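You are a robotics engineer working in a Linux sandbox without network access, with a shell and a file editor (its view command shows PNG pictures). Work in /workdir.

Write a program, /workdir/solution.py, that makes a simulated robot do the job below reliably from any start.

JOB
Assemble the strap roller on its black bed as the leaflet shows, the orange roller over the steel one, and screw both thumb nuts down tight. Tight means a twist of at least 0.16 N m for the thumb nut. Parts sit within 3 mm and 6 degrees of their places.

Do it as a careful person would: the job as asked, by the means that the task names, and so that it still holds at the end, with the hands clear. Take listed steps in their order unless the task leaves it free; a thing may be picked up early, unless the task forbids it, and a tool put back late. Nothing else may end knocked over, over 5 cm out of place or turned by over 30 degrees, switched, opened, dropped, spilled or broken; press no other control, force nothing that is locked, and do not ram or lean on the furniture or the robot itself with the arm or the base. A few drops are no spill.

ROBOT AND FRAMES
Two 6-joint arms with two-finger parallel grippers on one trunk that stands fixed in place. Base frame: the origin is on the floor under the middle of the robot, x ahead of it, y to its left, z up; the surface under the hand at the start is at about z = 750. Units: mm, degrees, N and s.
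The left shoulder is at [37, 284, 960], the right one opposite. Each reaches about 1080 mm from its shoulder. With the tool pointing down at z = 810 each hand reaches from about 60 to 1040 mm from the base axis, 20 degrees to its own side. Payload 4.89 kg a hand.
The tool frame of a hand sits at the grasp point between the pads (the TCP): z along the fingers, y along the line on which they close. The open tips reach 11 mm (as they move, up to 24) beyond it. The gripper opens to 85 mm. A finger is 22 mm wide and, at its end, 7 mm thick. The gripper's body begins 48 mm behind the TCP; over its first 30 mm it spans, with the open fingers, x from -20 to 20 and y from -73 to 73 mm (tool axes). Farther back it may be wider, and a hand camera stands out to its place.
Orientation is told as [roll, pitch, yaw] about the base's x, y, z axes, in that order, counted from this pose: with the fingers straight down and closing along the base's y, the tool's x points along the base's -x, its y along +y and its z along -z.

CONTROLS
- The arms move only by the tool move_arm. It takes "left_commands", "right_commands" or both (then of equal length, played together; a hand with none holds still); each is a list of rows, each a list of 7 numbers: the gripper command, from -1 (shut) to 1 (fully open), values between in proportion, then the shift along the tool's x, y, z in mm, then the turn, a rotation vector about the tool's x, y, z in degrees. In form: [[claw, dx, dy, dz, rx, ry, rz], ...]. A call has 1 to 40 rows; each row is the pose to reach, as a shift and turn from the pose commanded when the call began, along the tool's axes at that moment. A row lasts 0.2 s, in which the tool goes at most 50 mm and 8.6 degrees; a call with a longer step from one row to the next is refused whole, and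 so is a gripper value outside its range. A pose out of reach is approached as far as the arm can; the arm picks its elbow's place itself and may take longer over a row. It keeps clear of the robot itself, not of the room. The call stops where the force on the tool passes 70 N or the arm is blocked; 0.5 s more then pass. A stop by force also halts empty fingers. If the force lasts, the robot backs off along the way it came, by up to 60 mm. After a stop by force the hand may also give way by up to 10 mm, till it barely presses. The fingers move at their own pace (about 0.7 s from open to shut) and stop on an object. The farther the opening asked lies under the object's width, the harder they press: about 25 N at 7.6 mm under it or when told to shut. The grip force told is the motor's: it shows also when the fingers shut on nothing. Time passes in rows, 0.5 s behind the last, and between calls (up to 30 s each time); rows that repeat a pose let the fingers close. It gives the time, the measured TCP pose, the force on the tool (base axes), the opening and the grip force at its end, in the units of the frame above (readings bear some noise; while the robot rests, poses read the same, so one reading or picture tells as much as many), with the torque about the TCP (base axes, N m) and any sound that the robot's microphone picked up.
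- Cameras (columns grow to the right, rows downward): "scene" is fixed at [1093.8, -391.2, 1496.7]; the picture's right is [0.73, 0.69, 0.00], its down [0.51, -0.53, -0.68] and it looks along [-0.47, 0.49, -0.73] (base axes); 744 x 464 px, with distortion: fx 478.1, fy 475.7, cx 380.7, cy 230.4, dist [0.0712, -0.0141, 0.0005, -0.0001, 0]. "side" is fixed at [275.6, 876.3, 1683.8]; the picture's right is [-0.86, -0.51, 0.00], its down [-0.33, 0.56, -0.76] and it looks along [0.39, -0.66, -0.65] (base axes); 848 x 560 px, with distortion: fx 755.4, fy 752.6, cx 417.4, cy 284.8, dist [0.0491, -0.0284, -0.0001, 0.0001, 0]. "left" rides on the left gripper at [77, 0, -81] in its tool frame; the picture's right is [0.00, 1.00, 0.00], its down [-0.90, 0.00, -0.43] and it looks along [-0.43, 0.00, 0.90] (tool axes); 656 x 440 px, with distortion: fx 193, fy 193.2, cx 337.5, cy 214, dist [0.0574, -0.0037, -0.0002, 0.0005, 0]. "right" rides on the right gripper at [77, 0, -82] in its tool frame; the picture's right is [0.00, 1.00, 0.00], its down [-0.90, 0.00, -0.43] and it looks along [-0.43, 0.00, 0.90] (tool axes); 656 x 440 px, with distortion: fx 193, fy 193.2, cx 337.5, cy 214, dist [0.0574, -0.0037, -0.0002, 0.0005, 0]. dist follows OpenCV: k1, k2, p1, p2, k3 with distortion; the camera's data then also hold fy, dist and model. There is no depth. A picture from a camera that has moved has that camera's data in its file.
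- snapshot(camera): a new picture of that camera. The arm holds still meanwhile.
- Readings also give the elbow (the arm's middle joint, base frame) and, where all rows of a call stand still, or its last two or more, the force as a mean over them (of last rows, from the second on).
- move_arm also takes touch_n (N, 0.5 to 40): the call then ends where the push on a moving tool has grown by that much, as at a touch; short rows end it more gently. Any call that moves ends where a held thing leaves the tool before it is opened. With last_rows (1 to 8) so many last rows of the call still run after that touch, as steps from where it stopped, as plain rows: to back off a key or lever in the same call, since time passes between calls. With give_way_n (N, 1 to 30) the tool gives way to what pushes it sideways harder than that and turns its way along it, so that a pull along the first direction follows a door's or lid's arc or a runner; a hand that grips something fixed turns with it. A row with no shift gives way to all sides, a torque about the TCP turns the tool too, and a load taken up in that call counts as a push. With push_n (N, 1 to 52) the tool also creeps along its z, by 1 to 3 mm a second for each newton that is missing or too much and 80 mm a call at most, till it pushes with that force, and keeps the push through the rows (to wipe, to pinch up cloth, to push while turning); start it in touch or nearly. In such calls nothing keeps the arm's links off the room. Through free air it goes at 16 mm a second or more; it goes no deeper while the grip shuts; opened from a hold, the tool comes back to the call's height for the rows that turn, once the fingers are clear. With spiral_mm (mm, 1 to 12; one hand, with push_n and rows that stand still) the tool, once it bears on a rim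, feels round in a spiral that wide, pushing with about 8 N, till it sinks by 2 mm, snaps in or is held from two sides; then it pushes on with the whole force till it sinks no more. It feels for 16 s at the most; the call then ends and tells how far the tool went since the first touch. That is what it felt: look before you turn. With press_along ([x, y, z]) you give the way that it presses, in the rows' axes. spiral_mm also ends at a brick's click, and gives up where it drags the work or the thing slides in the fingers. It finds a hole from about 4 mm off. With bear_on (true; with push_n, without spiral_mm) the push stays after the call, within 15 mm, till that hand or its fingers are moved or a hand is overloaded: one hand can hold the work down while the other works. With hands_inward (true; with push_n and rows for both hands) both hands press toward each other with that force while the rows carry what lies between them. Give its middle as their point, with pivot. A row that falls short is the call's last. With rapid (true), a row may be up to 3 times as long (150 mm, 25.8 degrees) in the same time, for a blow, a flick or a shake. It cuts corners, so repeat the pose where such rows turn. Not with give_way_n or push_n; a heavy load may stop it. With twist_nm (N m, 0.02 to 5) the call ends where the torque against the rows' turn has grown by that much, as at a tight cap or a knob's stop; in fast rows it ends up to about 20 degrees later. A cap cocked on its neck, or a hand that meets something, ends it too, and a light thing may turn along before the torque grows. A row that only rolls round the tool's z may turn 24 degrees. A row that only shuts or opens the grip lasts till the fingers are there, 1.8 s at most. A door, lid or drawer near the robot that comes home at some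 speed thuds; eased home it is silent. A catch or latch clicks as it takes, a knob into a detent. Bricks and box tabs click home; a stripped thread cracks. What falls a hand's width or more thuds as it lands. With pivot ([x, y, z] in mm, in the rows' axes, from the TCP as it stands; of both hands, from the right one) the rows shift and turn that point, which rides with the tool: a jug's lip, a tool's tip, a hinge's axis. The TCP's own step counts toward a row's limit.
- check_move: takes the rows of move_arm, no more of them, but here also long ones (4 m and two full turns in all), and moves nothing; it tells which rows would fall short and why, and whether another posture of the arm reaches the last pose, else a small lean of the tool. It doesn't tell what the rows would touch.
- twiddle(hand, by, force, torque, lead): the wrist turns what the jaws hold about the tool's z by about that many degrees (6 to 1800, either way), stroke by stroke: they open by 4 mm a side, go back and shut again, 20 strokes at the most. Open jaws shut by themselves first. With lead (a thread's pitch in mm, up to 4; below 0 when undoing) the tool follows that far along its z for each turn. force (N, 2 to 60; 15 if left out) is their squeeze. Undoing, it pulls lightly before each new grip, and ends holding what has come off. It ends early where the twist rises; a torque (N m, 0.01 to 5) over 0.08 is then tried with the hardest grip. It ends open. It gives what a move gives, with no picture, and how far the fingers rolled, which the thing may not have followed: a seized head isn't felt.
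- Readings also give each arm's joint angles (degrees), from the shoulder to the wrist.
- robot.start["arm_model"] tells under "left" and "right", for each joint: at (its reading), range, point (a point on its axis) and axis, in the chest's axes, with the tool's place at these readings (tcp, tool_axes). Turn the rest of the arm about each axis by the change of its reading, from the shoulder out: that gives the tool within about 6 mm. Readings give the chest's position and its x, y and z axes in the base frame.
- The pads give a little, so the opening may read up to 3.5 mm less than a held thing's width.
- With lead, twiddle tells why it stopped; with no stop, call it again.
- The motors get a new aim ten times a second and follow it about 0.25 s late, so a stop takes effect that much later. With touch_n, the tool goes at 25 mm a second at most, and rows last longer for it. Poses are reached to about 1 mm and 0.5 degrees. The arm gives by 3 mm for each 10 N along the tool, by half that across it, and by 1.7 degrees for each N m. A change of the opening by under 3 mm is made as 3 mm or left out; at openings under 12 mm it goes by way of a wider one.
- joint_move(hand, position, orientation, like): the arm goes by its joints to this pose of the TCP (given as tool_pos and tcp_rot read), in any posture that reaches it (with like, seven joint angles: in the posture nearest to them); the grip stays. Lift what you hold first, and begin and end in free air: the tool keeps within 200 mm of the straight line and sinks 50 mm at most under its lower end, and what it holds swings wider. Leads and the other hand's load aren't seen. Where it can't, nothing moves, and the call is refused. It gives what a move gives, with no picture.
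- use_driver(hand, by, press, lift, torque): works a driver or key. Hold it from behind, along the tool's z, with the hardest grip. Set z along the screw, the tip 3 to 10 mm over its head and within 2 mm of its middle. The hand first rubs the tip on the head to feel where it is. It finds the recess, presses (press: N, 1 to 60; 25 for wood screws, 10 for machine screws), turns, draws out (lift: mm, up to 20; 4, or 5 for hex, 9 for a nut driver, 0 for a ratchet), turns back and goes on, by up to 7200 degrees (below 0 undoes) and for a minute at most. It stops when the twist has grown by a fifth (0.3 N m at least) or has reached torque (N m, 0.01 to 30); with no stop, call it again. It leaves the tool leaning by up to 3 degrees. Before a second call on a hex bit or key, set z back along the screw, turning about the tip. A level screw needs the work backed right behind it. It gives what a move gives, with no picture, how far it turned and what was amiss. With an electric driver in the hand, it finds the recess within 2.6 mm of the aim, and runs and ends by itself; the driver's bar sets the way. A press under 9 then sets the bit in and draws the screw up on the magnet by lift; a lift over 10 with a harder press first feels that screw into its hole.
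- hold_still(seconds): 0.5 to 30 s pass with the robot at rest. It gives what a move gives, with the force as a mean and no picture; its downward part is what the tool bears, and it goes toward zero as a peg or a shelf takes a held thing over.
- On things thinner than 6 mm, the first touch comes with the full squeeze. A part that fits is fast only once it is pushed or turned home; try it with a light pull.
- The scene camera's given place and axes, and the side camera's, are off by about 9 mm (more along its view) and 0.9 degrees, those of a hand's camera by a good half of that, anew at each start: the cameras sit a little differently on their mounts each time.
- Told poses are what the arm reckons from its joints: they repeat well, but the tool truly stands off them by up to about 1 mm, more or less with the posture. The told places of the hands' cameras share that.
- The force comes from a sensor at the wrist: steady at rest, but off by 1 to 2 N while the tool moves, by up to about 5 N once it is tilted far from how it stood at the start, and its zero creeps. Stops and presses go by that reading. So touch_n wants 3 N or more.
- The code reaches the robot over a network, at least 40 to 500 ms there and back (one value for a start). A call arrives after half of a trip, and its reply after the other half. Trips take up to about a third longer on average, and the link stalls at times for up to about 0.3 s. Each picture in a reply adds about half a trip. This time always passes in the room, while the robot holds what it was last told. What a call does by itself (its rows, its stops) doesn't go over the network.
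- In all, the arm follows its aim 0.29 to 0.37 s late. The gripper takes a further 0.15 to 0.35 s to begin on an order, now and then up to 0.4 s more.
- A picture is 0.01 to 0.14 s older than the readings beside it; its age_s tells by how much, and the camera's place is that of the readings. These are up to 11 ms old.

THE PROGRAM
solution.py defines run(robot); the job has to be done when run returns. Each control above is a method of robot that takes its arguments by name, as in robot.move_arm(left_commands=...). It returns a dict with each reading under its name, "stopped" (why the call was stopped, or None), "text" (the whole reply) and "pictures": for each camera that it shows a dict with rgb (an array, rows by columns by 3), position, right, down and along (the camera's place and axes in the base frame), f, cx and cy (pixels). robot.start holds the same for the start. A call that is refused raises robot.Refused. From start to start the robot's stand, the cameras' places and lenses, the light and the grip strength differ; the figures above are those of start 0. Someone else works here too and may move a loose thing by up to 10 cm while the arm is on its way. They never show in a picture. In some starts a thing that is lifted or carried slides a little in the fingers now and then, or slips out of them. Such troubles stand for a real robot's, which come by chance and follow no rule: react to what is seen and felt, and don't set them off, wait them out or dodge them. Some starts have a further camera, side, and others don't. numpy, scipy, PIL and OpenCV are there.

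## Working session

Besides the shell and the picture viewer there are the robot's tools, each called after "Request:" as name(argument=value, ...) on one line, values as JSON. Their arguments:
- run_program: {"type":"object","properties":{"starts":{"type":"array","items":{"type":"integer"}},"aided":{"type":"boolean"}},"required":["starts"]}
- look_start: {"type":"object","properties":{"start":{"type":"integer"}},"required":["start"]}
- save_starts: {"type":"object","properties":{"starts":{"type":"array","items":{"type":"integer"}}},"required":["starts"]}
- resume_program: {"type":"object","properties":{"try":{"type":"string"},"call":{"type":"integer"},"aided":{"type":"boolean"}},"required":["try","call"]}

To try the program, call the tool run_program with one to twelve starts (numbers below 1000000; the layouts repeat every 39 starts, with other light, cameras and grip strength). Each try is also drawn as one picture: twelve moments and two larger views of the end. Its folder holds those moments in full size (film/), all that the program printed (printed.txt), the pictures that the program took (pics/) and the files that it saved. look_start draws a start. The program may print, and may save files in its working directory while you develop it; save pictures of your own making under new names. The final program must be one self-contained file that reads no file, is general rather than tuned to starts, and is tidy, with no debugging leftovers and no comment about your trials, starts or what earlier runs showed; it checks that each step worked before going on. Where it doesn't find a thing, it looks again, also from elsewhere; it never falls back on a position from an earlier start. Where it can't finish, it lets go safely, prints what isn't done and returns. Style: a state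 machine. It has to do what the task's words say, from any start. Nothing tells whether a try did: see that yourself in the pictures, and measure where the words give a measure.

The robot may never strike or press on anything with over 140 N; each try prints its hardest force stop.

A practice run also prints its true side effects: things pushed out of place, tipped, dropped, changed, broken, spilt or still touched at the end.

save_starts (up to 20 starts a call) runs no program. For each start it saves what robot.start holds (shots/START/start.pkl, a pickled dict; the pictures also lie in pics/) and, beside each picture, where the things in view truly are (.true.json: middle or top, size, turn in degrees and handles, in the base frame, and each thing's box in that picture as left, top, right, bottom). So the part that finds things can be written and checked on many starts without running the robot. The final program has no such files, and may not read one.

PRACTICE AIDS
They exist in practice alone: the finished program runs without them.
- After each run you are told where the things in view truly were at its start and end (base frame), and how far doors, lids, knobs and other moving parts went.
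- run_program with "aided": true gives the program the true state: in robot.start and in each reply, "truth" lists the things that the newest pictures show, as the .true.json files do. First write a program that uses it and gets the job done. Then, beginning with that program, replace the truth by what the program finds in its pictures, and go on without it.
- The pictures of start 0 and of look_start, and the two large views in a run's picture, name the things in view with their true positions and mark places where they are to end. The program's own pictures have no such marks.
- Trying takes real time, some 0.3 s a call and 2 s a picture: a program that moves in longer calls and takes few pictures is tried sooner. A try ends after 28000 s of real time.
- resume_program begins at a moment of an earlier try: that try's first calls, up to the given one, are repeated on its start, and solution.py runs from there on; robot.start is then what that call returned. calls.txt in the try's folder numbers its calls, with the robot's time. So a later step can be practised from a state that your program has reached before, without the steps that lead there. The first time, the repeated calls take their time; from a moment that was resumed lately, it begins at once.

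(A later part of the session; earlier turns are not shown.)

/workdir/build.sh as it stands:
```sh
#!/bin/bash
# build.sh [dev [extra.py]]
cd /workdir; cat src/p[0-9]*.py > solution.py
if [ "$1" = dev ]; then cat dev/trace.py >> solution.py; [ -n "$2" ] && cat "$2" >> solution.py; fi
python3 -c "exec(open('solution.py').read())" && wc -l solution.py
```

```bash
cd /workdir && cat src/p4*.py src/p5*.py
```

```text
# ---------------------------------------------------------------- moving

REACH_MARGIN = 4.0
WRIST_LIMIT = 166.0
LEAN_LIMIT = 65.0


class Trouble(Exception):
    """A step did not go as planned."""


def shifted(place, shift):
    place = place.copy()
    place[..., :3, 3] += shift
    return place


def raised(place, height):
    return shifted(place, np.multiply.outer(height, Z))


def backed(tool, distance):
    return tool @ pose(-distance * Z)


def lean_of(place, up=1):
    """The angle between a pose's z and the vertical."""
    return np.degrees(np.arccos(np.clip(up * place[..., 2, 2], -1, 1)))


class Hand:
    """One arm: its geometry, its camera's mount and its commands."""

    def __init__(self, robot, name):
        self.robot, self.name = robot, name
        self.side = 1 if name == "left" else -1
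        model, chest = robot.start["arm_model"][name], np.array(robot.start["chest position"])
        self.shoulder = chest + model["point"][0]
        self.read(robot.start)
        self.aim, self.asked = self.tool, FULL_OPENING
        self.told_mount = inverse(self.tool) @ camera_pose(robot.start["pictures"][name])
        self.mount_error = np.zeros(6)
        self.held = None

    @property
    def mount(self):
        return self.told_mount @ nudged(np.eye(4), self.mount_error)

    def read(self, reply):
        turn = Rotation.from_euler("xyz", reply[self.name + "_tcp_rot"], degrees=True).as_matrix()
        self.tool = pose(reply[self.name + "_tool_pos"], turn @ DOWN)
        self.opening = reply[self.name + "_opening"]
        self.force = np.array(reply[self.name + "_wrist_force"])
        self.torque = np.array(reply[self.name + "_ft_torque"])
        self.reply = reply

    def wrist(self, tool):
        """Where the hand's and the forearm's ends of the wrist are, and the arm's sideways axis."""
        near = tool[..., :3, 3] - HAND_LENGTH * tool[..., :3, 2]
        x, y, _ = np.moveaxis(near - self.shoulder, -1, 0)
        heading = np.arctan2(y, x) + self.side * np.arcsin(np.minimum(1.0, SIDE_OFFSET / np.hypot(x, y)))
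        sideways = np.stack([-np.sin(heading), np.cos(heading), 0 * heading], -1)
        return near, near - WRIST_OFFSET * unit(np.cross(tool[..., :3, 2], sideways)), sideways

    def reach(self, tool):
        """How much farther the arm could stretch at this pose, and how far its last joint is turned."""
        near, far, sideways = self.wrist(tool)
        span = far - self.shoulder
        stretch = np.sqrt((span ** 2).sum(-1) - (span * sideways).sum(-1) ** 2)
        x, y = (((far - near) * tool[..., :3, k]).sum(-1) for k in (0, 1))
        return UPPER_ARM + FOREARM - stretch, np.degrees(np.arctan2(y, x))

    def reaches(self, tool, margin=REACH_MARGIN):
        spare, roll = self.reach(tool)
        return (spare >= margin) & (np.abs(roll) <= WRIST_LIMIT) & (lean_of(tool, -1) < LEAN_LIMIT)

    def inward(self, tool):
        return unit((self.shoulder - self.wrist(tool)[1]) * [1, 1, 0])

    def within_reach(self, tool):
        """The pose, drawn toward the shoulder as far as the arm's length demands."""
        for _ in range(3):
            tool = shifted(tool, self.inward(tool) * max(0.0, REACH_MARGIN - self.reach(tool)[0]))
        return tool

    def body(self, tool, opening):
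        """The gripper, and where it leans far also the wrist."""
        gripper = hand_body(round(opening)).at(tool)
        if lean_of(tool, -1) < 20:
            return gripper
        near, far, sideways = self.wrist(tool)
        ahead = unit(near - far)
        return Boxes.join([gripper, Boxes([beam(near, far, sideways, 45, 45), beam(
            far - 55 * self.side * sideways, far + 180 * self.side * sideways, ahead, 50, 50)])])

    def between(self, start, goal):
        """A function that gives the poses along a straight move; the wrist turns the way that its limits allow."""
        swings, spins = [], []
        for tool in (start, goal):
            axis = np.cross(-Z, tool[:3, 2])
            swings.append(unit(axis) * lean_of(tool, -1))
            upright = about(swings[-1], -1) @ tool[:3, :3] @ DOWN
            spins.append(np.degrees(np.arctan2(upright[1, 0], upright[0, 0])))
        rolled = self.reach(goal)[1] - self.reach(start)[1]
        spins[1] += 360 * np.round((rolled - spins[1] + spins[0]) / 360)

        def at(share):
            swing, spin, place = ((1 - share) * a + share * b for a, b in (swings, spins, (start[:3, 3], goal[:3, 3])))
            return pose(place, about(swing, 1) @ about(Z, spin) @ DOWN)

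        return at, np.linalg.norm(goal[:3, 3] - start[:3, 3]), np.hypot(np.linalg.norm(swings[1] - swings[0]), spins[1] - spins[0])

    def rows(self, tools):
        """The poses as commands, with turns that run on past a half turn."""
        rows, before = [], np.zeros(3)
        for tool in tools:
            step = inverse(self.aim) @ tool
            turn = np.degrees(rotvec(step[:3, :3]))
            before = turn - 360 * unit(turn) * (np.linalg.norm(turn - before) > 180)
            rows.append(np.r_[2 * self.asked / FULL_OPENING - 1, step[:3, 3], before].tolist())
        return rows

    def play(self, tools, opening=None, **options):
        """Runs the poses as rows, and returns why the move was stopped, if it was."""
        self.asked = self.asked if opening is None else min(max(opening, 0.0), FULL_OPENING)
        for first in range(0, len(tools), 40):
            chunk = tools[first:first + 40]
            self.read(self.robot.move_arm(**{self.name + "_commands": self.rows(chunk)}, **options))
            stopped = self.reply["stopped"]
            self.aim = self.tool if "push_n" in options else self.aim_after([self.aim, *chunk], stopped)
            self.check_grip()
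            if stopped:
                return stopped
        return None

    def aim_after(self, way, stopped):
        """The pose that stands commanded after a move along the way."""
        if stopped and "on the row's line" in stopped:
            line = [nudged(a, share * difference(b, a)) for a, b in zip(way, way[1:]) for share in np.linspace(0, 1, 20)]
            return min(line, key=lambda tool: np.linalg.norm(difference(tool, self.tool) * [1, 1, 1, 60, 60, 60]))
        lag = difference(self.tool, way[-1])
        astray = np.linalg.norm(lag[:3]) > 1.2 + 0.35 * np.linalg.norm(self.force) or np.linalg.norm(lag[3:]) > 0.02
        return self.tool if stopped or astray else way[-1]

    def check_grip(self):
        left = "left the tool" in (self.reply["stopped"] or "")
        if self.held and (left or self.opening < min(jaw.width for jaw in self.held.kind.jaws) - 4):
            self.held.go_missing()
            raise Trouble("the part has left the fingers")

    def follow(self, way, step=None, opening=None, **options):
        """Moves through the poses in straight lines, by a step in each row, and slower at the ends and corners."""
        way, step = [self.aim, *way], step or (22.0 if self.held else 42.0)
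        legs = [self.between(start, goal) for start, goal in zip(way, way[1:])]
        marks = np.cumsum([0] + [max(length / step, angle / 6.8, 1e-3) for _, length, angle in legs])
        headings = unit(np.diff([tool[:3, 3] for tool in way], axis=0))
        corners = marks[np.r_[True, (headings[1:] * headings[:-1]).sum(1) < 0.6, True]]
        tools, done = [], 0.0
        while done < marks[-1]:
            done = min(marks[-1], done + min(1.0, max(0.35, 6 / step) + 0.5 * np.abs(corners - done).min()))
            leg = np.searchsorted(marks, done) - 1
            tools.append(legs[leg][0]((done - marks[leg]) / (marks[leg + 1] - marks[leg])))
        return self.play(tools, opening, **options)

    def settle(self, goal):
        """Goes to a pose nearby, and makes up for what a load or friction holds the arm back."""
        self.follow([goal], 8.0)
        error = difference(goal, self.tool)
        if np.linalg.norm(error[:3]) > 0.7:
            self.play([nudged(self.aim, error)] * 2)

    def roll(self, angle, step, advance=0.0, **options):
        """Turns the hand about its own axis, and advances along it."""
        shares = np.linspace(0, 1, 1 + int(np.ceil(abs(angle) / step + 1e-6)))[1:]
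        return self.play([self.aim @ pose(share * advance * Z, about(Z, share * angle)) for share in shares], **options)

    def tighten(self, angle, torque):
        """Screws in what is between the fingers, by the angle at most, and tells whether it took the torque."""
        self.read(self.robot.twiddle(hand=self.name, by=angle, lead=PITCH, torque=torque))
        self.aim, self.asked = self.tool, self.opening
        return "rose to the torque asked" in (self.reply["stopped"] or "")

    def set_fingers(self, opening):
        self.play([self.aim] * 2, opening)

    def rest(self):
        self.read(self.robot.hold_still(seconds=0.5))
        self.check_grip()

    def look(self):
        self.rest()
        return View(self, self.robot.snapshot(camera=self.name)["pictures"][self.name])


# ---------------------------------------------------------------- planning

APPROACH = 55.0      # the fingers come and go along this much of the tool's axis
LIFT = 25.0          # a part leaves its rest, and comes to it, along this much of the vertical
SLACK = 5.0          # the fingers open at least this much wider than a part
LEAST_GAP = 0.3
RELAY_COST = 6.0


@dataclass(eq=False)
class Transfer:
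    """One pick and place. The grip is the tool's pose in the part's frame; the target is its seat or a rest."""
    hand: Hand
    grip: np.ndarray
    width: float
    source: np.ndarray
    target: np.ndarray
    to_seat: bool
    cost: float


def corners_of(body):
    return (body.middle[:, None] + (SIGNS * body.half[:, None]) @ body.axes.transpose(0, 2, 1)).reshape(-1, 3)


def grip_at(jaw, angle, sign, tip):
    """The tool's pose in the part's frame, leaning about the closing axis, with the middle of the tips at a point."""
    z = about(jaw.axis, angle) @ (X if jaw.axis[2] else -Z)
    return pose(tip - z * tip_length(jaw.width), np.column_stack([np.cross(sign * jaw.axis, z), sign * jaw.axis, z]))


def preferred_tips(kind, jaw):
    """(lean, point of the tips, cost) of the grips that serve to mount a part."""
    for angle, (i, point), (j, past) in product((*np.arange(-180, 180, 7.5), -3, 3), enumerate(jaw.points), enumerate(jaw.passes)):
        if abs(angle) <= kind.swing:
            yield angle, point + past * grip_at(jaw, angle, 1, 0)[:3, 2], 1.2 * kind.jaws.index(jaw) + 0.8 * ((i + 1) // 2 + j)


def makeshift_tips(kind, jaw):
    """The same of all further grips that get enough of the faces between the pads to move a part that lies badly."""
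    middle, _, half = jaw.between
    half = half * (1 - jaw.axis)
    face = middle + half * np.array(list(product(np.linspace(-0.9, 0.9, 10), repeat=3)))
    area, stride = 4 * half[half > 0].prod(), max(4.5, half.max() / 3.5)
    for angle in range(-180, 180, 15) if kind.swing == 180 else ():
        x, _, z = grip_at(jaw, angle, 1, 0)[:3, :3].T
        for aside, depth in product(np.arange(-3, 4) * stride, (5, 9, 14, 22)):
            under = np.abs(face @ x - middle @ x - aside) < 11
            tip = (face[under] @ z).min(initial=99) + depth
            held = face[under & (face @ z < tip)]
            if area * len(held) / len(face) > min(110, 0.45 * area):
                lever = np.linalg.norm((held.mean(0) - kind.shape.core) * (1 - jaw.axis))
                yield angle, x * (middle @ x + aside) + z * tip, 3 + (lever / 15) ** 2 + 150 * len(face) / area / len(held)


@lru_cache(maxsize=None)
def grips_for(kind, tips):
    """Ways to hold a part: (tool's pose in the part's frame, width, cost)."""
    grips = []
    for jaw in kind.jaws:
        for angle, tip, cost in tips(kind, jaw):
            tools = [grip_at(jaw, angle, sign, tip) for sign in (1, -1)]
            grips += [(tool, jaw.width, cost) for tool in tools if hand_body(jaw.width + 4).at(tool).gap(kind.shape.body, 2.0) > 1]
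    return grips


def way_out(hand, tool):
    return [hand.within_reach(backed(tool, distance)) for distance in (APPROACH / 2, APPROACH)]


def clearance(hand, tool, width, lift, obstacles, slack=SLACK):
    """The least room around the hand as it comes and goes, with and without the part. Room below counts for more."""
    gap = hand.body(raised(tool, 1.5), width + slack).gap(obstacles, 10.0)
    if gap < LEAST_GAP:
        return gap
    stations = [*((raised(tool, height), width) for height in np.linspace(0, lift, 3)),
                *((place, width + slack) for place in way_out(hand, tool))]
    return min(gap, *(hand.body(raised(place, 1.5), opening).gap(obstacles, 10.0) for place, opening in stations))


def tightness_cost(gap):
    return np.where(gap < LEAST_GAP, np.inf, 3.0 * ramp(gap, 9, 1) ** 2 + 4.0 * ramp(gap, 2, 0))


def posture_costs(hand, places, lifts, tools, rows, columns):
    """What grips at places, both given by their numbers, cost the arm in lean, turn and stretch."""
    costs = np.full(len(rows), np.inf)
    upright = -(places[rows, 2, :3] * tools[columns, :3, 2]).sum(1) > np.cos(np.radians(LEAN_LIMIT))
    poses = places[rows[upright]] @ tools[columns[upright]]
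    spare, roll = hand.reach(poses)
    spare = np.minimum(spare, hand.reach(raised(poses, lifts[rows[upright]]))[0])
    cost = (lean_of(poses, -1) / 22) ** 2 + (roll / 120) ** 2 + 1.5 * ramp(spare, 30, 0) ** 2
    costs[upright] = np.where((spare < REACH_MARGIN) | (np.abs(roll) > WRIST_LIMIT - 8), np.inf, cost)
    return costs


def standing_on(board, obstacles):
    """The obstacles that rise above the board."""
    tall = corners_of(obstacles)[:, 2].reshape(-1, 8).max(1) > board[2, 3] + 2
    return Boxes.of(obstacles.middle[tall], obstacles.axes[tall], obstacles.half[tall])


def free_spots(board, obstacles, near):
    """A few spots of the board with room around them, near the given points; the best comes first."""
    spots = apply(board, grid(np.add(BOARD_X, (25, -25)), np.add(BOARD_Y, (25, -25)), 12))
    above = standing_on(board, obstacles)
    room = np.array([Boxes([(spot + 30 * Z, LEVEL, (0, 0, 30))]).gap(above, 50.0) for spot in spots])
    merit = room - 0.06 * sum(np.linalg.norm(spots - point, axis=1) for point in near) - 0.1 * spots[:, 0]
    taken = []
    for spot in spots[np.argsort(-merit)]:
        if len(taken) < 6 and all(np.linalg.norm(spot - other) > 40 for other in taken):
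            taken.append(spot)
    return taken


def resting_places(kind, board, obstacles, near):
    """Poses on free spots of the board where a part can be set down and taken anew."""
    places, above = [], standing_on(board, obstacles)
    for spot, (turn, height, _), heading in product(free_spots(board, obstacles, near), kind.rests, range(0, 360, 30)):
        place = pose(spot + height * Z, about(Z, heading) @ board[:3, :3] @ turn)
        body = kind.shape.body.at(place)
        corners = apply(inverse(board), corners_of(body))
        if within(corners, BOARD_X, BOARD_Y).all() and corners[:, 2].min() < 1 and body.gap(above, 10.0) > 8:
            places.append(place)
    return places


def cheapest_chain(costs, first, sources, rests, seats):
    """The cheapest (place, grip) pairs that lead from a source over up to two rests to a seat, and their cost."""
    reached = first if first is not None else costs[sources].min(0)
    history, best = [], (np.inf, 0, 0)
    for relays in range(3 if len(rests) else 1):
        total = reached + costs[seats].min(0)
        best = min(best, (total.min(), relays, total.argmin()))
        if relays == 2 or not len(rests) or best[0] < reached.min() + RELAY_COST:
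            break
        put = reached + costs[rests]
        taken = put.min(1)[:, None] + costs[rests] + RELAY_COST
        history.append((put.argmin(1), taken.argmin(0)))
        reached = taken.min(0)
    cost, relays, grip = best
    chain = [(seats[costs[seats, grip].argmin()], grip)]
    for put_with, taken_from in reversed(history[:relays]):
        rest = taken_from[grip]
        chain += [(rests[rest], grip), (rests[rest], put_with[rest])]
        grip = put_with[rest]
    if first is None:
        chain.append((sources[costs[sources, grip].argmin()], grip))
    return cost, chain[::-1]


def floor_costs(kind, places, grips):
    """What it costs the hand to keep off the surface on which the part rests, at each place with each grip."""
    outlines = np.array([apply(tool, corners_of(hand_body(width + SLACK))) for _, tool, width, _ in grips], np.float32)
    ups, which = np.unique(places[:, 2, :3].round(2), axis=0, return_inverse=True)
    gaps = [(outlines @ up.astype(np.float32)).min(1) - (kind.shape.points @ up).min() + 1.5 for up in ups]
    return tightness_cost(np.reshape(gaps, (len(ups), len(grips))))[which.ravel()]


def best_transfer(part, step, seat, hands, obstacles, lift, stops):
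    """The first transfer of the best way to get the part to its seat, by way of the given rests if need be."""
    kind, place = part.kind, part.place()
    alike = [pose(turn=turn) for turn in kind.alike]
    groups = [[place @ turn for turn in alike], stops, [seat @ turn for turn in alike]]
    places = np.array([p for group in groups for p in group])
    sources, rests, seats = np.split(np.arange(len(places)), np.cumsum([len(group) for group in groups])[:2])
    lifts = np.repeat([lift, LIFT, step.entry + 8], [len(group) for group in groups])
    grips = [(hand, *grip) for hand in hands for grip in grips_for(kind, preferred_tips)]
    if part.holder:
        grips.insert(0, (part.holder, inverse(part.pose), round(part.holder.opening), 0.0))
    mounting = len(grips)
    grips += [(hand, *grip) for hand in hands if stops for grip in grips_for(kind, makeshift_tips)]
    tools = np.array([tool for _, tool, _, _ in grips])
    floor = np.zeros((len(places), len(grips)), np.float32)
    floor[rests], floor[seats, mounting:] = floor_costs(kind, places[rests], grips), np.inf
    costs = np.zeros_like(floor) + np.float32([cost / 2 for *_, cost in grips])
    for hand in hands:
        wanted = np.isfinite(floor) & np.array([grip[0] is hand for grip in grips])
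        costs[wanted] += posture_costs(hand, places, lifts, tools, *np.nonzero(wanted))
    if kind is NUT:
        leans = lean_of(seat @ tools, -1)
        costs[seats] += np.where(leans < 5, leans, np.inf)
    first = np.r_[0.0, np.full(len(grips) - 1, np.inf)] if part.holder else None
    total, checked = costs + floor, np.zeros(costs.shape, bool)
    for batch in range(400):
        cost, chain = cheapest_chain(total, first, sources, rests, seats)
        if cost == np.inf:
            break
        if all(checked[link] for link in chain):
            hand, tool, width, _ = grips[chain[0][1]]
            source, target = (place, chain[0][0]) if part.holder else (places[chain[0][0]], chain[1][0])
            return Transfer(hand, tool, width, source, places[target], target in seats, cost)
        for link in [link for link in chain if not checked[link]]:
            rows = next((group for group in (sources, seats) if link[0] in group), np.array(link[:1]))
            waiting = np.where(checked[rows], np.inf, total[rows])
            cheapest = np.unravel_index(np.argsort(waiting, None)[:min(batch, np.isfinite(waiting).sum())], waiting.shape)
            for row, column in {link, *zip(rows[cheapest[0]], cheapest[1])}:
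                hand, tool, width, _ = grips[column]
                gap = clearance(hand, places[row] @ tool, width, lifts[row], obstacles)
                total[row, column], checked[row, column] = costs[row, column] + tightness_cost(gap), True
    return None


def plan_transfer(part, step, seat, hands, board, obstacles, lift=LIFT):
    """How to move a part next, from where it lies or is held: to its seat, or to a rest for a new grip. None if no way."""
    direct = best_transfer(part, step, seat, hands, obstacles, lift, [])
    if direct and direct.cost < RELAY_COST + 2:
        return direct
    stops = resting_places(part.kind, board, obstacles, (part.place()[:3, 3], seat[:3, 3]))
    return best_transfer(part, step, seat, hands, obstacles, lift, stops) or direct


def hump(values):
    """The least profile above the values that rises once and falls once, a little wider than they are."""
    wide = np.maximum.reduce([values, np.r_[values[1:], values[-1]], np.r_[values[0], values[:-1]]])
    return np.minimum(np.maximum.accumulate(wide), np.maximum.accumulate(wide[::-1])[::-1])


def plan_route(hand, goal, opening, obstacles):
    """Poses that lead to the goal over the obstacles and within reach; a part in the fingers stays low."""
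    start, part = hand.aim, hand.held
    at, length, angle = hand.between(start, goal)
    line = np.array([at(share) for share in np.linspace(0, 1, 2 + int(max(length / 15, angle / 8)))])
    inward = hand.inward(line)
    lowest = min(start[2, 3], goal[2, 3])
    heights = np.full(len(line), lowest) if part else line[:, 2, 3].copy()
    draws, room = np.zeros(len(line)), 12.0 if part else 18.0

    @lru_cache(maxsize=None)
    def fault(k, height, draw):
        tool = shifted(line[k], (height - line[k, 2, 3]) * Z + draw * inward[k])
        if hand.reach(tool)[0] < REACH_MARGIN - 0.5:
            return 0.0, 6.0
        body = Boxes.join([hand.body(tool, opening)] + ([part.kind.shape.body.at(part.place(tool))] if part else []))
        return 8.0 * (body.gap(obstacles, room) < room), 0.0

    for _ in range(80):
        way = list(zip(range(len(line)), hump(heights), hump(draws)))
        faults = np.array([fault(*station) for station in way])
        if not faults.any():
            return [shifted(line[k], (height - line[k, 2, 3]) * Z + draw * inward[k]) for k, height, draw in way] + [goal]
        heights = np.where(faults[:, 0], hump(heights) + faults[:, 0], heights)
        draws = np.where(faults[:, 1], hump(draws) + faults[:, 1], draws)
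    raise Trouble("no free way leads there")


def vantage(hand, point, distance, heading, tilt, obstacles):
    """A free pose, as near to the wish as the arm allows, from which the hand's camera sees the point; or None."""
    axis = np.cross(unit((point - hand.shoulder) * [1, 1, 0]), Z)
    for lean, farther in sorted(product(range(0, 50, 4), range(0, 160, 20)), key=lambda wish: wish[0] * 4 + wish[1]):
        turn = about(axis, lean) @ about(Z, heading) @ about(Y, -tilt) @ DOWN
        tool = pose(point - turn @ apply(hand.mount, (distance + farther) * unit([0, -0.12, 1])), turn)
        if hand.reaches(tool, 10.0) and hand.body(tool, FULL_OPENING).gap(obstacles) > 22:
            return tool
    return None
```

```bash
cd /workdir && cat src/p6*.py
```

```text
# ---------------------------------------------------------------- the workplace

SURE, LIKELY, ABSENT = 0.45, 0.35, 0.2   # levels of evidence for a pose
BED_SPREAD = np.array([8, 8, 1.0, 0.001, 0.001, 0.05])
SLIDING = np.array([3, 3, 0.15, 0.001, 0.001, 0.03])
IN_ITS_SEAT = np.array([0.4, 0.4, 0.2, 0.004, 0.004, 0.02])
IN_THE_FINGERS = np.array([0.8, 0.7, 1.5, 0.008, 0.03, 0.015])


def heading_of(place):
    return np.degrees(np.arctan2(place[1, 0], place[0, 0]))


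class Room:
    """What is known of the workplace, and the ways to find out more."""

    def __init__(self, robot):
        self.hands = [Hand(robot, "left"), Hand(robot, "right")]
        self.bed, self.board = Thing(BED), Thing(BOARD)
        self.parts = [Thing(step.kind) for step in dict.fromkeys(STEPS)]
        self.things = [self.bed, self.board, *self.parts]
        self.level = TABLE_Z + BOARD_THICK

    def obstacles(self, but=None):
        return bodies(thing for thing in self.things if thing is not but)

    def unexplored(self):
        """The obstacles, and a layer over the whole workplace in which a missing part may stand."""
        layer = Boxes([block((-400, 400), (-700, 500), (-BOARD_THICK, 75))])
        return Boxes.join([self.obstacles()] + ([] if self.board.pose is None else [layer.at(self.board.pose)]))

    def go(self, hand, goal, opening=None, obstacles=None):
        obstacles = self.obstacles() if obstacles is None else obstacles
        if hand.follow(plan_route(hand, goal, max(hand.opening, opening or 0), obstacles), opening=opening):
            raise Trouble(f"the {hand.name} hand was stopped on its way")

    def park(self, hand):
        place = pose([430, 380 * hand.side, 1100], DOWN)
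        if np.linalg.norm(hand.tool[:3, 3] - place[:3, 3]) > 30:
            self.go(hand, place, obstacles=self.unexplored())

    def travel(self, hand, goal, opening=None, obstacles=None):
        self.park(self.hands[hand is self.hands[0]])
        self.go(hand, goal, opening, obstacles)

    def hand_for(self, point):
        return max(self.hands, key=lambda hand: (hand.held is not None, hand.reach(pose(point, DOWN))[0]))

    def view_of(self, hand, point, distance, heading=0.0, tilt=0.0):
        goal = vantage(hand, point, distance, heading, tilt, self.unexplored())
        if goal is None:
            raise Trouble("there is no place to look from")
        self.travel(hand, goal, None if hand.held else FULL_OPENING, self.unexplored())
        return hand.look()

    def levelled(self, place):
        return pose([*place[:2, 3], self.level], about(Z, heading_of(place)))

    def bed_in(self, view, spots, headings):
        places = candidates(BED, [view], [], spots, [(about(Z, heading), 0 * Z) for heading in headings], 5)
        return best_pose(self.bed, places, [view], self.things, ON_A_SURFACE * [1, 1, 10, 1, 1, 1])

    def find_bed(self):
        """Looks from above at one stretch of the table after the other, until the bed shows clearly."""
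        for (x, y), spread in zip(((600, 80), (600, -120), (620, 260), (520, 0)), (30, 30, 30, 180)):
            hand = self.hand_for([x, y, self.level])
            self.travel(hand, pose([x, y, self.level + 270], about(Y, -15) @ DOWN))
            spots = grid((x + 20, x + 420), (y - 300, y + 300), 4) + self.level * Z
            score, place = self.bed_in(hand.look(), spots, np.arange(-spread, spread, 3))
            if score > SURE:
                self.bed.pose = self.levelled(place)
                return
        raise Trouble("the bed is not in sight")

    def calibrate(self):
        """Looks at the bed from all sides, and finds its pose and the cameras' mounts that agree with all views."""
        views, self.board.pose = [], self.bed.pose
        for hand in self.hands:
            matched = 0
            for heading, tilt in ((0, 25), (90, 0), (0, -8), (-90, 0), (45, 15), (-45, 15), (110, 10), (-110, 10)):
                view = self.view_of(hand, apply(self.bed.pose, [0, 0, 45]), 240, heading, tilt)
                spots = apply(self.bed.pose, grid((-24, 24), (-24, 24), 2))
                score, place = self.bed_in(view, spots, heading_of(self.bed.pose) + np.arange(-3, 4))
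                if score > SURE:
                    view.fix = difference(self.bed.pose @ inverse(place) @ view.tool, view.told)
                    views.append(view)
                    matched += 1
                    fit(views, self.things, {self.bed: BED_SPREAD}, FINE[:3], calibrate=True)
                if matched == 4:
                    break
            else:
                raise Trouble(f"the {hand.name} camera does not show the bed well enough")
        self.board.pose = self.bed.pose
        fit(views, self.things, {self.bed: BED_SPREAD, self.board: BED_SPREAD}, calibrate=True)
        return views

    def spots(self, xs, ys):
        """Places in a range of the board's frame, each on the surface that lies there: bed, board or table."""
        local = grid(xs, ys, 2.5)
        local[:, 2] = np.where(within(local, BOARD_X, BOARD_Y), 0, -BOARD_THICK)
        spots = apply(self.board.pose, local)
        spots[within(apply(inverse(self.bed.pose), spots), BED_X, BED_Y), 2] += BED_TOP
        return spots

    def locate(self, part, views, spots, rests, guesses=()):
        """Searches the pictures for a missing part, at rest or in a guessed pose, and tells whether it is found."""
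        known = [t for t in self.things if t.pose is not None and t.holder is None and t is not self.board]
        places = candidates(part.kind, views, known, spots, resting_turns(part.kind, rests, self.board.pose), 6)
        places = [place for place in places if part.kind.shape.body.at(place).gap(bodies(known), 1.0) > -4]
        score, place = max(best_pose(part, places, views, self.things, ON_A_SURFACE),
                           best_pose(part, guesses, views, self.things, ANY_WAY / 3), key=lambda result: result[0])
        if score > SURE:
            part.pose = place
        return score > SURE

    def find_parts(self, views):
        """Looks along the board, finds the parts on it, and refines the calibration with them."""
        scans = []
        for y in np.linspace(BOARD_Y[1] - 60, BOARD_Y[0] + 60, 5):
            point = apply(self.board.pose, [0, y, 10])
            scans.append(self.view_of(self.hand_for(point), point, 230))
        spots = self.spots(BOARD_X, BOARD_Y)
        for part in sorted(self.parts, key=lambda part: part.kind.colour == "grey"):
            self.locate(part, scans, spots, part.kind.rests[:1])
        free = {part: ON_A_SURFACE for part in self.parts if part.pose is not None}
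        fit(views + scans, self.things, {self.bed: BED_SPREAD / 3, self.board: BED_SPREAD / 3, **free}, calibrate=True)
        self.level = self.board.pose[2, 3]

    def track_bed(self, view):
        """Follows the bed, which is loose, in a new picture, and tells whether it shows there."""
        score, place = best_pose(self.bed, [self.levelled(self.bed.pose)], [view], self.things, SLIDING)
        for reach, step, turn in ((20, 2, 8), (120, 3, 40)):
            if score < SURE:
                spots = apply(self.levelled(self.bed.pose), grid((-reach, reach), (-reach, reach), step))
                _, place = self.bed_in(view, spots, heading_of(self.bed.pose) + np.arange(-turn, turn + 1, 2))
                if place is not None:
                    score, place = best_pose(self.bed, [self.levelled(place)], [view], self.things, SLIDING)
        if score > SURE:
            self.bed.pose = place
        return score > SURE

    def look_for_bed(self, hand):
        """Follows the bed from higher up and from other sides."""
        point = apply(self.bed.pose, [0, 0, 45])
        if not any(self.track_bed(self.view_of(hand, point, 320, heading)) for heading in (0, 70, -70)):
            raise Trouble("the bed is not where it was")

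    def confirm(self, part, view, spread=ON_A_SURFACE):
        """Refines a part's pose in a new picture; where it is no longer there, it counts as missing."""
        places = [part.pose @ pose(turn=about(Z, spin)) for spin in ((0, 10, 20) if part.kind is NUT else (0,))]
        score, place = best_pose(part, places, [view], self.things, spread)
        if score > SURE:
            part.pose = place
        else:
            part.go_missing()
        return score > SURE

    def review(self, view):
        """Loose parts that a picture should show clearly, and does not, count as missing. Tells whether any do."""
        near = [part for part in self.parts if part.pose is not None and part.step is None
                and np.linalg.norm(part.pose[:3, 3] - view.camera[:3, 3]) < 260 and view.showing(part, self.things)[1] > 0.8]
        gone = [part for part in near if best_pose(part, [part.pose], [view], self.things, ON_A_SURFACE / 3)[0] < ABSENT]
        for part in gone:
            part.go_missing()
        return bool(gone)

    def search(self, part, guesses):
        """Looks for a missing part, first around where it was, then along the board and the table."""
        x, y, _ = np.zeros(3) if part.last_seen is None else apply(inverse(self.board.pose), part.last_seen[:3, 3])
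        others = sorted(product((0, -150), range(250, -551, -160)), key=lambda c: np.hypot(c[0] - x, c[1] - y) - c[0])
        for x, y in [(np.clip(x, -200, 40), y), *others]:
            point = apply(self.board.pose, [x, y, 10])
            hand = self.hand_for(point)
            views = [self.view_of(hand, point, 250, heading) for heading in (-35, 35)]
            if self.locate(part, views, self.spots((x - 130, x + 130), (y - 130, y + 130)), part.kind.rests, guesses):
                return True
        return False

    def measure_held(self, view):
        """Finds how the part sits in the fingers, where it may have slid down or swung, and tells whether it shows."""
        part, tool = view.hand.held, view.tool
        expected, pads = part.place(tool), apply(tool, (tip_length(view.opening) - 8) * Z)
        spots = np.array([pads + x * tool[:3, 0] - z * Z for x in np.arange(-2, 2.1) for z in np.arange(-8, 18.1)])
        swings = [about(tool[:3, 1], angle) for angle in range(-45, 46, 3)]
        turns = [(swing @ expected[:3, :3], swing @ (expected[:3, 3] - pads)) for swing in swings]
        places = [inverse(tool) @ place for place in candidates(part.kind, [view], [], spots, turns, 3)]
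        score, place = best_pose(part, [part.pose], [view], self.things, IN_THE_FINGERS)
        other_score, other = best_pose(part, places, [view], self.things, IN_THE_FINGERS)
        if other_score > score + 0.06:
            score, place = other_score, other
        if score > LIKELY:
            part.pose = place
        return score > LIKELY
```

```bash
cd /workdir && cat src/p7*.py; cat dev/show.sh; cat dev/lib.py
```

```text
# ---------------------------------------------------------------- the job

TOUCH = 5.0          # N
TIGHTENING = 0.26    # N m
SPIRALS = 2          # searches by feel before the part is lifted and measured anew
PATIENCE = 20        # plans and troubles in one step before the job is given up


class Job:
    """The state machine. Each state is a method that returns the next."""

    def __init__(self, robot):
        self.robot, self.room, self.todo = robot, Room(robot), list(STEPS)
        self.part = self.transfer = None
        self.sought = set()
        self.surveyed = self.tight = False
        self.tries = self.spirals = 0

    def run(self):
        state = self.survey
        while state and self.tries < PATIENCE + 5:
            try:
                state = state()
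            except (Trouble, self.robot.Refused) as trouble:
                print(f"{self.step.name}: {trouble}")
                self.tries += 1
                state = self.recover
        print("Not done: " + ", ".join(step.name for step in dict.fromkeys(self.todo)) if self.todo else "Done.")

    @property
    def step(self):
        return (self.todo or STEPS[-1:])[0]

    @property
    def hand(self):
        return self.transfer.hand

    def cheeks(self):
        return [part for part in self.room.parts if any(part.step is CHEEK_STEPS[side] for side in self.step.slots)]

    @property
    def seat(self):
        """The step's seat, shifted by the play of the cheeks whose slots lead to it."""
        mouth = [0, -11, 37]
        shifts = [apply(cheek.pose, mouth) - apply(cheek.step.seat, mouth) for cheek in self.cheeks()] or [np.zeros(3)]
        return self.room.bed.pose @ shifted(self.step.seat, np.mean(shifts, 0) * [1, 1, 0])

    @property
    def entry(self):
        """How far above its target the part first meets something."""
        return self.step.entry if self.transfer.to_seat else 0.0

    @property
    def height(self):
        """How far above its target the hand has the part."""
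        return apply(self.hand.tool, inverse(self.transfer.grip)[:3, 3])[2] - self.transfer.target[2, 3]

    @property
    def threaded(self):
        return self.part.kind is NUT and self.transfer.to_seat

    def above_target(self, height):
        return raised(self.transfer.target @ self.transfer.grip, height)

    def offset_of(self, part):
        """How far a part is beside its seat, and how far above it."""
        offset = part.place()[:3, 3] - self.seat[:3, 3]
        return np.linalg.norm(offset[:2]), offset[2]

    def lift_for(self, part):
        """How far a part has to rise to come free: a part in or near its seat must leave its guides."""
        beside, above = self.offset_of(part)
        return max(LIFT, self.step.entry + 8 - max(above, 0)) if beside < 15 else LIFT

    def plan(self, part):
        room = self.room
        return plan_transfer(part, self.step, self.seat, room.hands, room.board.pose, room.obstacles(part), self.lift_for(part))

    def slack_at(self, tool):
        """The widest opening beyond the part's width that leaves the hand as much room as it can have."""
        gaps = {slack: min(6.0, clearance(self.hand, tool, self.transfer.width, 0, self.room.obstacles(self.part), slack))
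                for slack in (SLACK, 10.0, 16.0)}
        return max(slack for slack, gap in gaps.items() if gap >= gaps[SLACK] - 0.5)

    def reach_in(self, tool):
        """Moves the open fingers along their way in, as far as the given pose."""
        hand = self.hand
        way = [place for place in way_out(hand, tool) if apply(inverse(hand.tool), place[:3, 3])[2] > 10]
        hand.follow([*way, tool], 4.0, touch_n=TOUCH)
        if np.linalg.norm(hand.tool[:3, 3] - tool[:3, 3]) > 3:
            raise Trouble("the fingers met something on their way in")

    def accept(self):
        """Ends the step if the part was seen in its seat, and tells whether it was."""
        part, seat = self.part, self.seat
        if part.pose is None or part.kind is not self.step.kind:
            return False
        if part.kind is NUT:
            seated = self.tight and np.abs(self.offset_of(part)).max() < 2.5
        else:
            seated = mismatch(part.kind, part.pose, seat) < 3
            part.pose = nearest_alike(part.kind, seat, part.pose[:3, :3]) if seated else part.pose
        if seated:
            part.hand_over(base=self.room.bed)
            part.step, self.tries, self.tight = self.todo.pop(0), 0, False
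        return seated

    # The states

    def survey(self):
        self.room.find_bed()
        self.room.find_parts(self.room.calibrate())
        self.surveyed = True
        return self.choose

    def choose(self):
        """Decides what comes next: to search for a missing part, or to fetch the one that the leaflet asks for."""
        parts, step = self.room.parts, self.step
        self.transfer, self.tries = None, self.tries + 1
        if not self.todo or self.tries > PATIENCE:
            return self.finish
        for self.part in parts:
            if self.part.step is step:
                self.part.hand_over()
                self.part.step = None
            if self.part.pose is None and (self.part.kind is step.kind or self.part not in self.sought):
                return self.search
        loose = [part for part in parts if part.kind is step.kind and part.step is None]
        for self.part in sorted(loose, key=lambda part: self.offset_of(part)[0]):
            self.transfer = self.plan(self.part)
            if self.transfer:
                return self.approach
        raise Trouble("no grip is free")

    def search(self):
        due = self.part.kind is self.step.kind
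        heights = [0.0, self.step.last_rim, THREAD_START, self.step.entry] if due else []
        if self.room.search(self.part, [raised(self.seat, height) for height in heights]):
            self.accept()
        elif self.part in self.sought:
            print(f"{self.step.name}: the part is nowhere to be seen")
            return self.finish
        else:
            self.sought.add(self.part)
        return self.choose

    def approach(self):
        """Goes to the start of the way in, and makes sure from there that the part lies where it is thought to."""
        room, hand, part, transfer = self.room, self.hand, self.part, self.transfer
        tool = transfer.source @ transfer.grip
        room.travel(hand, way_out(hand, tool)[-1], transfer.width + self.slack_at(tool))
        view = hand.look()
        room.confirm(part, view)
        if room.review(view) or part.pose is None or mismatch(part.kind, part.pose, transfer.source) > 5:
            return self.choose
        part.pose = transfer.source = nearest_alike(part.kind, part.pose, transfer.source[:3, :3])
        hand.follow(way_out(hand, transfer.source @ transfer.grip)[-1:], 8.0)
        return self.make_room

    def make_room(self):
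        """Where the leaflet overhangs the way in, the back of a finger eases it aside by a few millimetres."""
        hand, tool, opening = self.hand, self.transfer.source @ self.transfer.grip, self.hand.asked
        edge = LEAFLET_EDGE.at(self.room.board.pose)
        back = next(back for back in range(99) if hand.body(backed(tool, back), opening).gap(edge) > 1.5)
        if back > 2:
            beside = backed(tool, back)
            self.reach_in(beside)
            hand.set_fingers(opening + 12)
            hand.follow([beside @ pose(6.5 * Y * np.sign(tool[:3, 1] @ self.room.board.pose[:3, 0])), beside], 2.0)
            hand.set_fingers(opening)
        return self.grasp

    def grasp(self):
        """Takes the part and lifts it. A nut that is on its stud already stays there."""
        hand, part, transfer = self.hand, self.part, self.transfer
        self.reach_in(transfer.source @ transfer.grip)
        hand.set_fingers(0.0)
        if not -3.5 < hand.opening - transfer.width < 2:
            raise Trouble("the fingers did not close on the part")
        lift, (beside, above) = self.lift_for(part), self.offset_of(part)
        part.hand_over(hand)
        part.pose[1, 3] = inverse(transfer.grip)[1, 3]
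        if self.threaded and beside < 2.5 and above < THREAD_START + 3:
            transfer.grip, transfer.target = inverse(part.pose), raised(part.place(), -above)
            return self.lower
        if hand.follow([raised(hand.aim, lift)], 5.0, touch_n=15.0):
            part.hand_over()
            raise Trouble("the part is stuck")
        return self.carry

    def carry(self):
        """Brings the part beside its target, so that the camera sees both."""
        hand, part, obstacles = self.hand, self.part, self.room.obstacles()
        for higher, aside in product((16, 36), (40, 20, 0)):
            above = self.above_target(self.entry + higher)
            tool = hand.within_reach(shifted(above, -aside * unit(above[:3, 0] * [1, 1, 0])))
            body = Boxes.join([hand.body(tool, hand.opening), part.kind.shape.body.at(part.place(tool))])
            edges = apply(part.place(tool), part.kind.shape.points[::5])
            if body.gap(obstacles) > 6 and not obstacles.hides(apply(tool, hand.mount[:3, 3]), edges, 3.0).any():
                break
        self.room.travel(hand, tool)
        return self.align

    def align(self):
        """Measures the part and its target in one picture, and holds the part right above the target."""
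        room, hand, part, transfer = self.room, self.hand, self.part, self.transfer
        view = hand.look()
        if not room.measure_held(view):
            room.go(hand, shifted(hand.aim, 30 * Z + 40 * hand.inward(hand.aim)))
            view = hand.look()
            if not room.measure_held(view):
                return self.set_down
        if mismatch(part.kind, inverse(transfer.grip), part.pose) > 4:
            return self.replan
        if transfer.to_seat:
            if not room.track_bed(view):
                room.look_for_bed(hand)
                return self.replan
            fit([view], room.things, {room.bed: SLIDING / 3, **{cheek: IN_ITS_SEAT for cheek in self.cheeks()}})
            if mismatch(part.kind, self.seat, transfer.target) > 10:
                return self.replan
            transfer.target = nearest_alike(part.kind, self.seat, transfer.target[:3, :3])
        transfer.grip, self.spirals = inverse(part.pose), 0
        level = max(self.entry + 14, self.height)
        hand.follow([hand.within_reach(self.above_target(level)), self.above_target(self.entry + 4)], 10.0)
        hand.settle(self.above_target(self.entry + 4))
        return self.lower

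    def replan(self):
        """Plans anew for a part that has shifted in the fingers, or for a bed that has moved."""
        self.tries += 1
        transfer = self.plan(self.part) if self.tries <= PATIENCE else None
        if transfer is None:
            return self.set_down
        self.transfer = transfer
        return self.carry

    def lower(self):
        """Lowers the part by touch, for as long as it makes way."""
        start, bottom = self.height, THREAD_START if self.threaded else 0.0
        self.hand.follow([raised(self.hand.aim, -max(start - bottom + 4, 2.0))], 1.8, touch_n=TOUCH)
        if bottom + 2 < self.height < start - 2:
            return self.lower
        if self.transfer.to_seat and self.height > self.step.last_rim - 3:
            return self.feel
        return self.run_down if self.threaded else self.release

    def feel(self):
        """Feels for the opening when the part bears on a rim, and sets the part straight again."""
        hand = self.hand
        if self.spirals == SPIRALS:
            raise Trouble("the part does not go in")
        self.spirals += 1
        hand.play([hand.aim] * 2, push_n=9.0, spiral_mm=1.0 + self.spirals, press_along=(-hand.tool[2, :3]).tolist())
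        straight = self.above_target(self.height + 1.0)
        straight[:2, 3] += (self.part.place() - self.transfer.target)[:2, 3] / 2
        hand.follow([straight], 8.0)
        return self.lower

    def run_down(self):
        """Spins the nut down to a little above its seat, in strokes as long as the wrist allows."""
        hand = self.hand
        self.part.hand_over()
        to_go = (min(self.height, THREAD_START) - 2.0) / PITCH * 360
        while True:
            stroke = 30 * (max(0.0, min(to_go, WRIST_LIMIT + hand.reach(hand.aim)[1])) // 30)
            to_go = 0.0 if hand.roll(stroke, 23.5, stroke / 360 * PITCH, twist_nm=0.12) else to_go - stroke
            hand.set_fingers(self.transfer.width + 9)
            hand.roll(30 * np.ceil((hand.reach(hand.aim)[1] - (WRIST_LIMIT if to_go >= 30 else 0)) / 30), 23.5)
            if to_go < 30:
                return self.tighten
            hand.set_fingers(0.0)

    def tighten(self):
        self.tight = self.hand.tighten(min(1800.0, 720 + max(self.height, 0.0) / PITCH * 360), TIGHTENING)
        self.part.pose = raised(self.transfer.target, max(self.height, 0.0))
        return self.release

    def release(self):
        hand = self.hand
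        self.part.hand_over()
        hand.set_fingers(self.transfer.width + min(10.0, self.slack_at(hand.tool)))
        hand.follow(way_out(hand, hand.aim), 12.0)
        return self.check

    def check(self):
        """Looks at the part that was let go; it counts as mounted only where it is seen in its seat."""
        room, part, view = self.room, self.part, self.hand.look()
        if not self.transfer.to_seat:
            room.confirm(part, view)
            return self.choose
        room.track_bed(view)
        room.confirm(part, view, ANY_WAY / 6)
        if not self.accept():
            raise Trouble("the part is not in its seat")
        fit([view], room.things, {part: IN_ITS_SEAT})
        return self.choose

    def recover(self):
        """Takes the hand out of its tight spot, and goes on from what is known."""
        if not self.surveyed:
            return self.survey if self.tries < 3 else self.finish
        if self.transfer is None:
            return self.choose
        hand = self.hand
        if hand.held:
            hand.follow([hand.within_reach(raised(hand.aim, self.lift_for(hand.held)))], 5.0, touch_n=15.0)
            return self.carry if self.tries <= PATIENCE else self.set_down
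        hand.set_fingers(max(hand.opening, self.transfer.width + SLACK))
        self.transfer = None
        hand.follow(way_out(hand, hand.aim), 12.0)
        return self.choose

    def set_down(self):
        """Puts the part on a free spot of the board, just as it hangs in the fingers."""
        room, hand, part, transfer = self.room, self.hand, self.part, self.transfer
        turn = part.place()[:3, :3]
        transfer.grip, transfer.to_seat = inverse(part.pose), False
        for spot in free_spots(room.board.pose, room.obstacles(), [hand.tool[:3, 3]]):
            transfer.target = pose(spot - (part.kind.shape.points @ turn[2]).min() * Z, turn)
            if hand.reaches(self.above_target(LIFT)):
                room.travel(hand, self.above_target(LIFT))
                break
        hand.follow([raised(hand.aim, -self.height - 10)], 2.5, touch_n=TOUCH)
        return self.release

    def finish(self):
        for hand in self.room.hands:
            self.room.park(hand)


def run(robot):
    Job(robot).run()
#!/bin/bash
# show.sh RUN[_START] [from [to]] : compact log
r=${1%%_*}; s=${1#*_}; [ "$s" = "$1" ] && s='*'
f=$(ls -d /workdir/runs/$(printf %03d $r)_start$s | head -1)/log.txt
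sed -n "${2:-1},${3:-99999}p" $f | grep -v "TRUTH \(orange p\|cream\|roller bed\)" | sed -E "s/ T=\[[^]]*\]//; s/\{'touch_n': ([0-9.]+)\}/tn\1/; s/stopped in row ([0-9]+) \((left|right) hand\):/row\1/; s/ +/ /g; s/, /,/g; s/(left|right) joints allow a turn about the tool's z of/spin/" | cut -c1-${W:-210}
import glob,pickle,json,time,sys
for f in sorted(glob.glob('/workdir/src/p[0-9]*.py')): exec(compile(open(f).read(),f,'exec'))
from PIL import Image
class FakeRobot:
    def __init__(s,start): s.start=start
def overlay(view,scene,crop=None,scale=3):
    im=cv2.resize(np.clip(view.image,0,255).astype(np.uint8),None,fx=scale,fy=scale,interpolation=cv2.INTER_CUBIC)
    for t in scene:
        if t.pose is None or t.holder not in (None,view.hand): continue
        idx,_=view.showing(t,scene)
        if len(idx)==0: continue
        for u in view.project(apply(t.place(view.tool),t.kind.shape.points[idx]))[0]:
            cv2.circle(im,(int(((u[0]+.5)*scale-.5)*16),int(((u[1]+.5)*scale-.5)*16)),14,(255,0,255),-1,cv2.LINE_AA,4)
    if crop: im=im[crop[1]*scale:crop[3]*scale,crop[0]*scale:crop[2]*scale]
    return np.ascontiguousarray(im[::-1,::-1])
def save(ims,name,cols=2):
    ims=list(ims)
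    while len(ims)%cols: ims.append(ims[0]*0)
    Image.fromarray(np.vstack([np.hstack(ims[i:i+cols]) for i in range(0,len(ims),cols)])).save('/workdir/v/'+name+'.png')
LAYOUT=[(CHEEK,45,150,37,0),(CHEEK,45,-132,37,-90),(STEEL,57,-235,19,0),(RUBBER,-3,-235,19,0),(PAD,-37,150,14,0),(PAD,-37,-127,14,0),(BRIDGE,-55,-245,14,0),(NUT,57,-330,8.5,15),(NUT,57,-390,8.5,15),(GUIDE,-30,-380,23.5,90)]
BEDS=[(760,155),(860,105),(760,55),(810,155),(810,105),(860,5),(810,55),(760,105)]
def bed_of(s):
    for f in glob.glob(f'/workdir/shots/{s%39}/pics/*.true.json'):
        for t in json.load(open(f))['things']:
            if t['name']=='rubber roller': return (t['centre'][0]+3,t['centre'][1]+235)
def true_scene(b):
    B=pose([b[0],b[1],774]); return [Thing(BED,B),Thing(BOARD,B)]+[Thing(k,B@pose([x,y,z],about(Z,a))) for k,x,y,z,a in LAYOUT]
NAMES={CHEEK:'cheek',STEEL:'steel',RUBBER:'rubber',PAD:'pad',BRIDGE:'bridge',NUT:'nut',GUIDE:'guide',BED:'bed',BOARD:'board'}
def load_run(run,start=None):
    """job states and pictures of a dev run"""
    d=rundir(run)
    return d,pickle.load(open(d+'/states.pkl','rb'))
def pic_of(d,n):
    f=sorted(glob.glob(f'{d}/pics/{n:03d}_*.png'))[0]; p=json.load(open(f[:-4]+'.json')); p['rgb']=np.array(Image.open(f).convert('RGB')); return f.split('_')[-1][:-4],p
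exec(open('/workdir/dev/trace.py').read())
class Quiet:
    def __init__(s): s.start=None; s.n=0; s.Refused=Exception
def pics_of(d):
    n=len(pickle.load(open(d+'/shots.pkl','rb')))
    return [f for f in sorted(glob.glob(d+'/pics/*.png')) if not f.split('/')[-1].startswith('000_')][-n:]
def pic(d,k):
    f=pics_of(d)[k-1]; p=json.load(open(f[:-4]+'.json')); p['rgb']=np.array(Image.open(f).convert('RGB')); return f.split('_')[-1][:-4],p
def job_at(run,n,name=None):
    d,F=load_run(run); fz=[z for nm,z in F if z['n']<=n and name in(None,nm)][-1]
    return d,thaw(Quiet(),copy.deepcopy(fz))
def view_at(job,d,k):
    nm,p=pic(d,k); h=job.room.hands[nm=='right']
    h.read(pickle.load(open(d+'/shots.pkl','rb'))[k-1])
    return View(h,p)
```

```bash
cd /workdir && ./build.sh dev
```

```text
1879 solution.py
```

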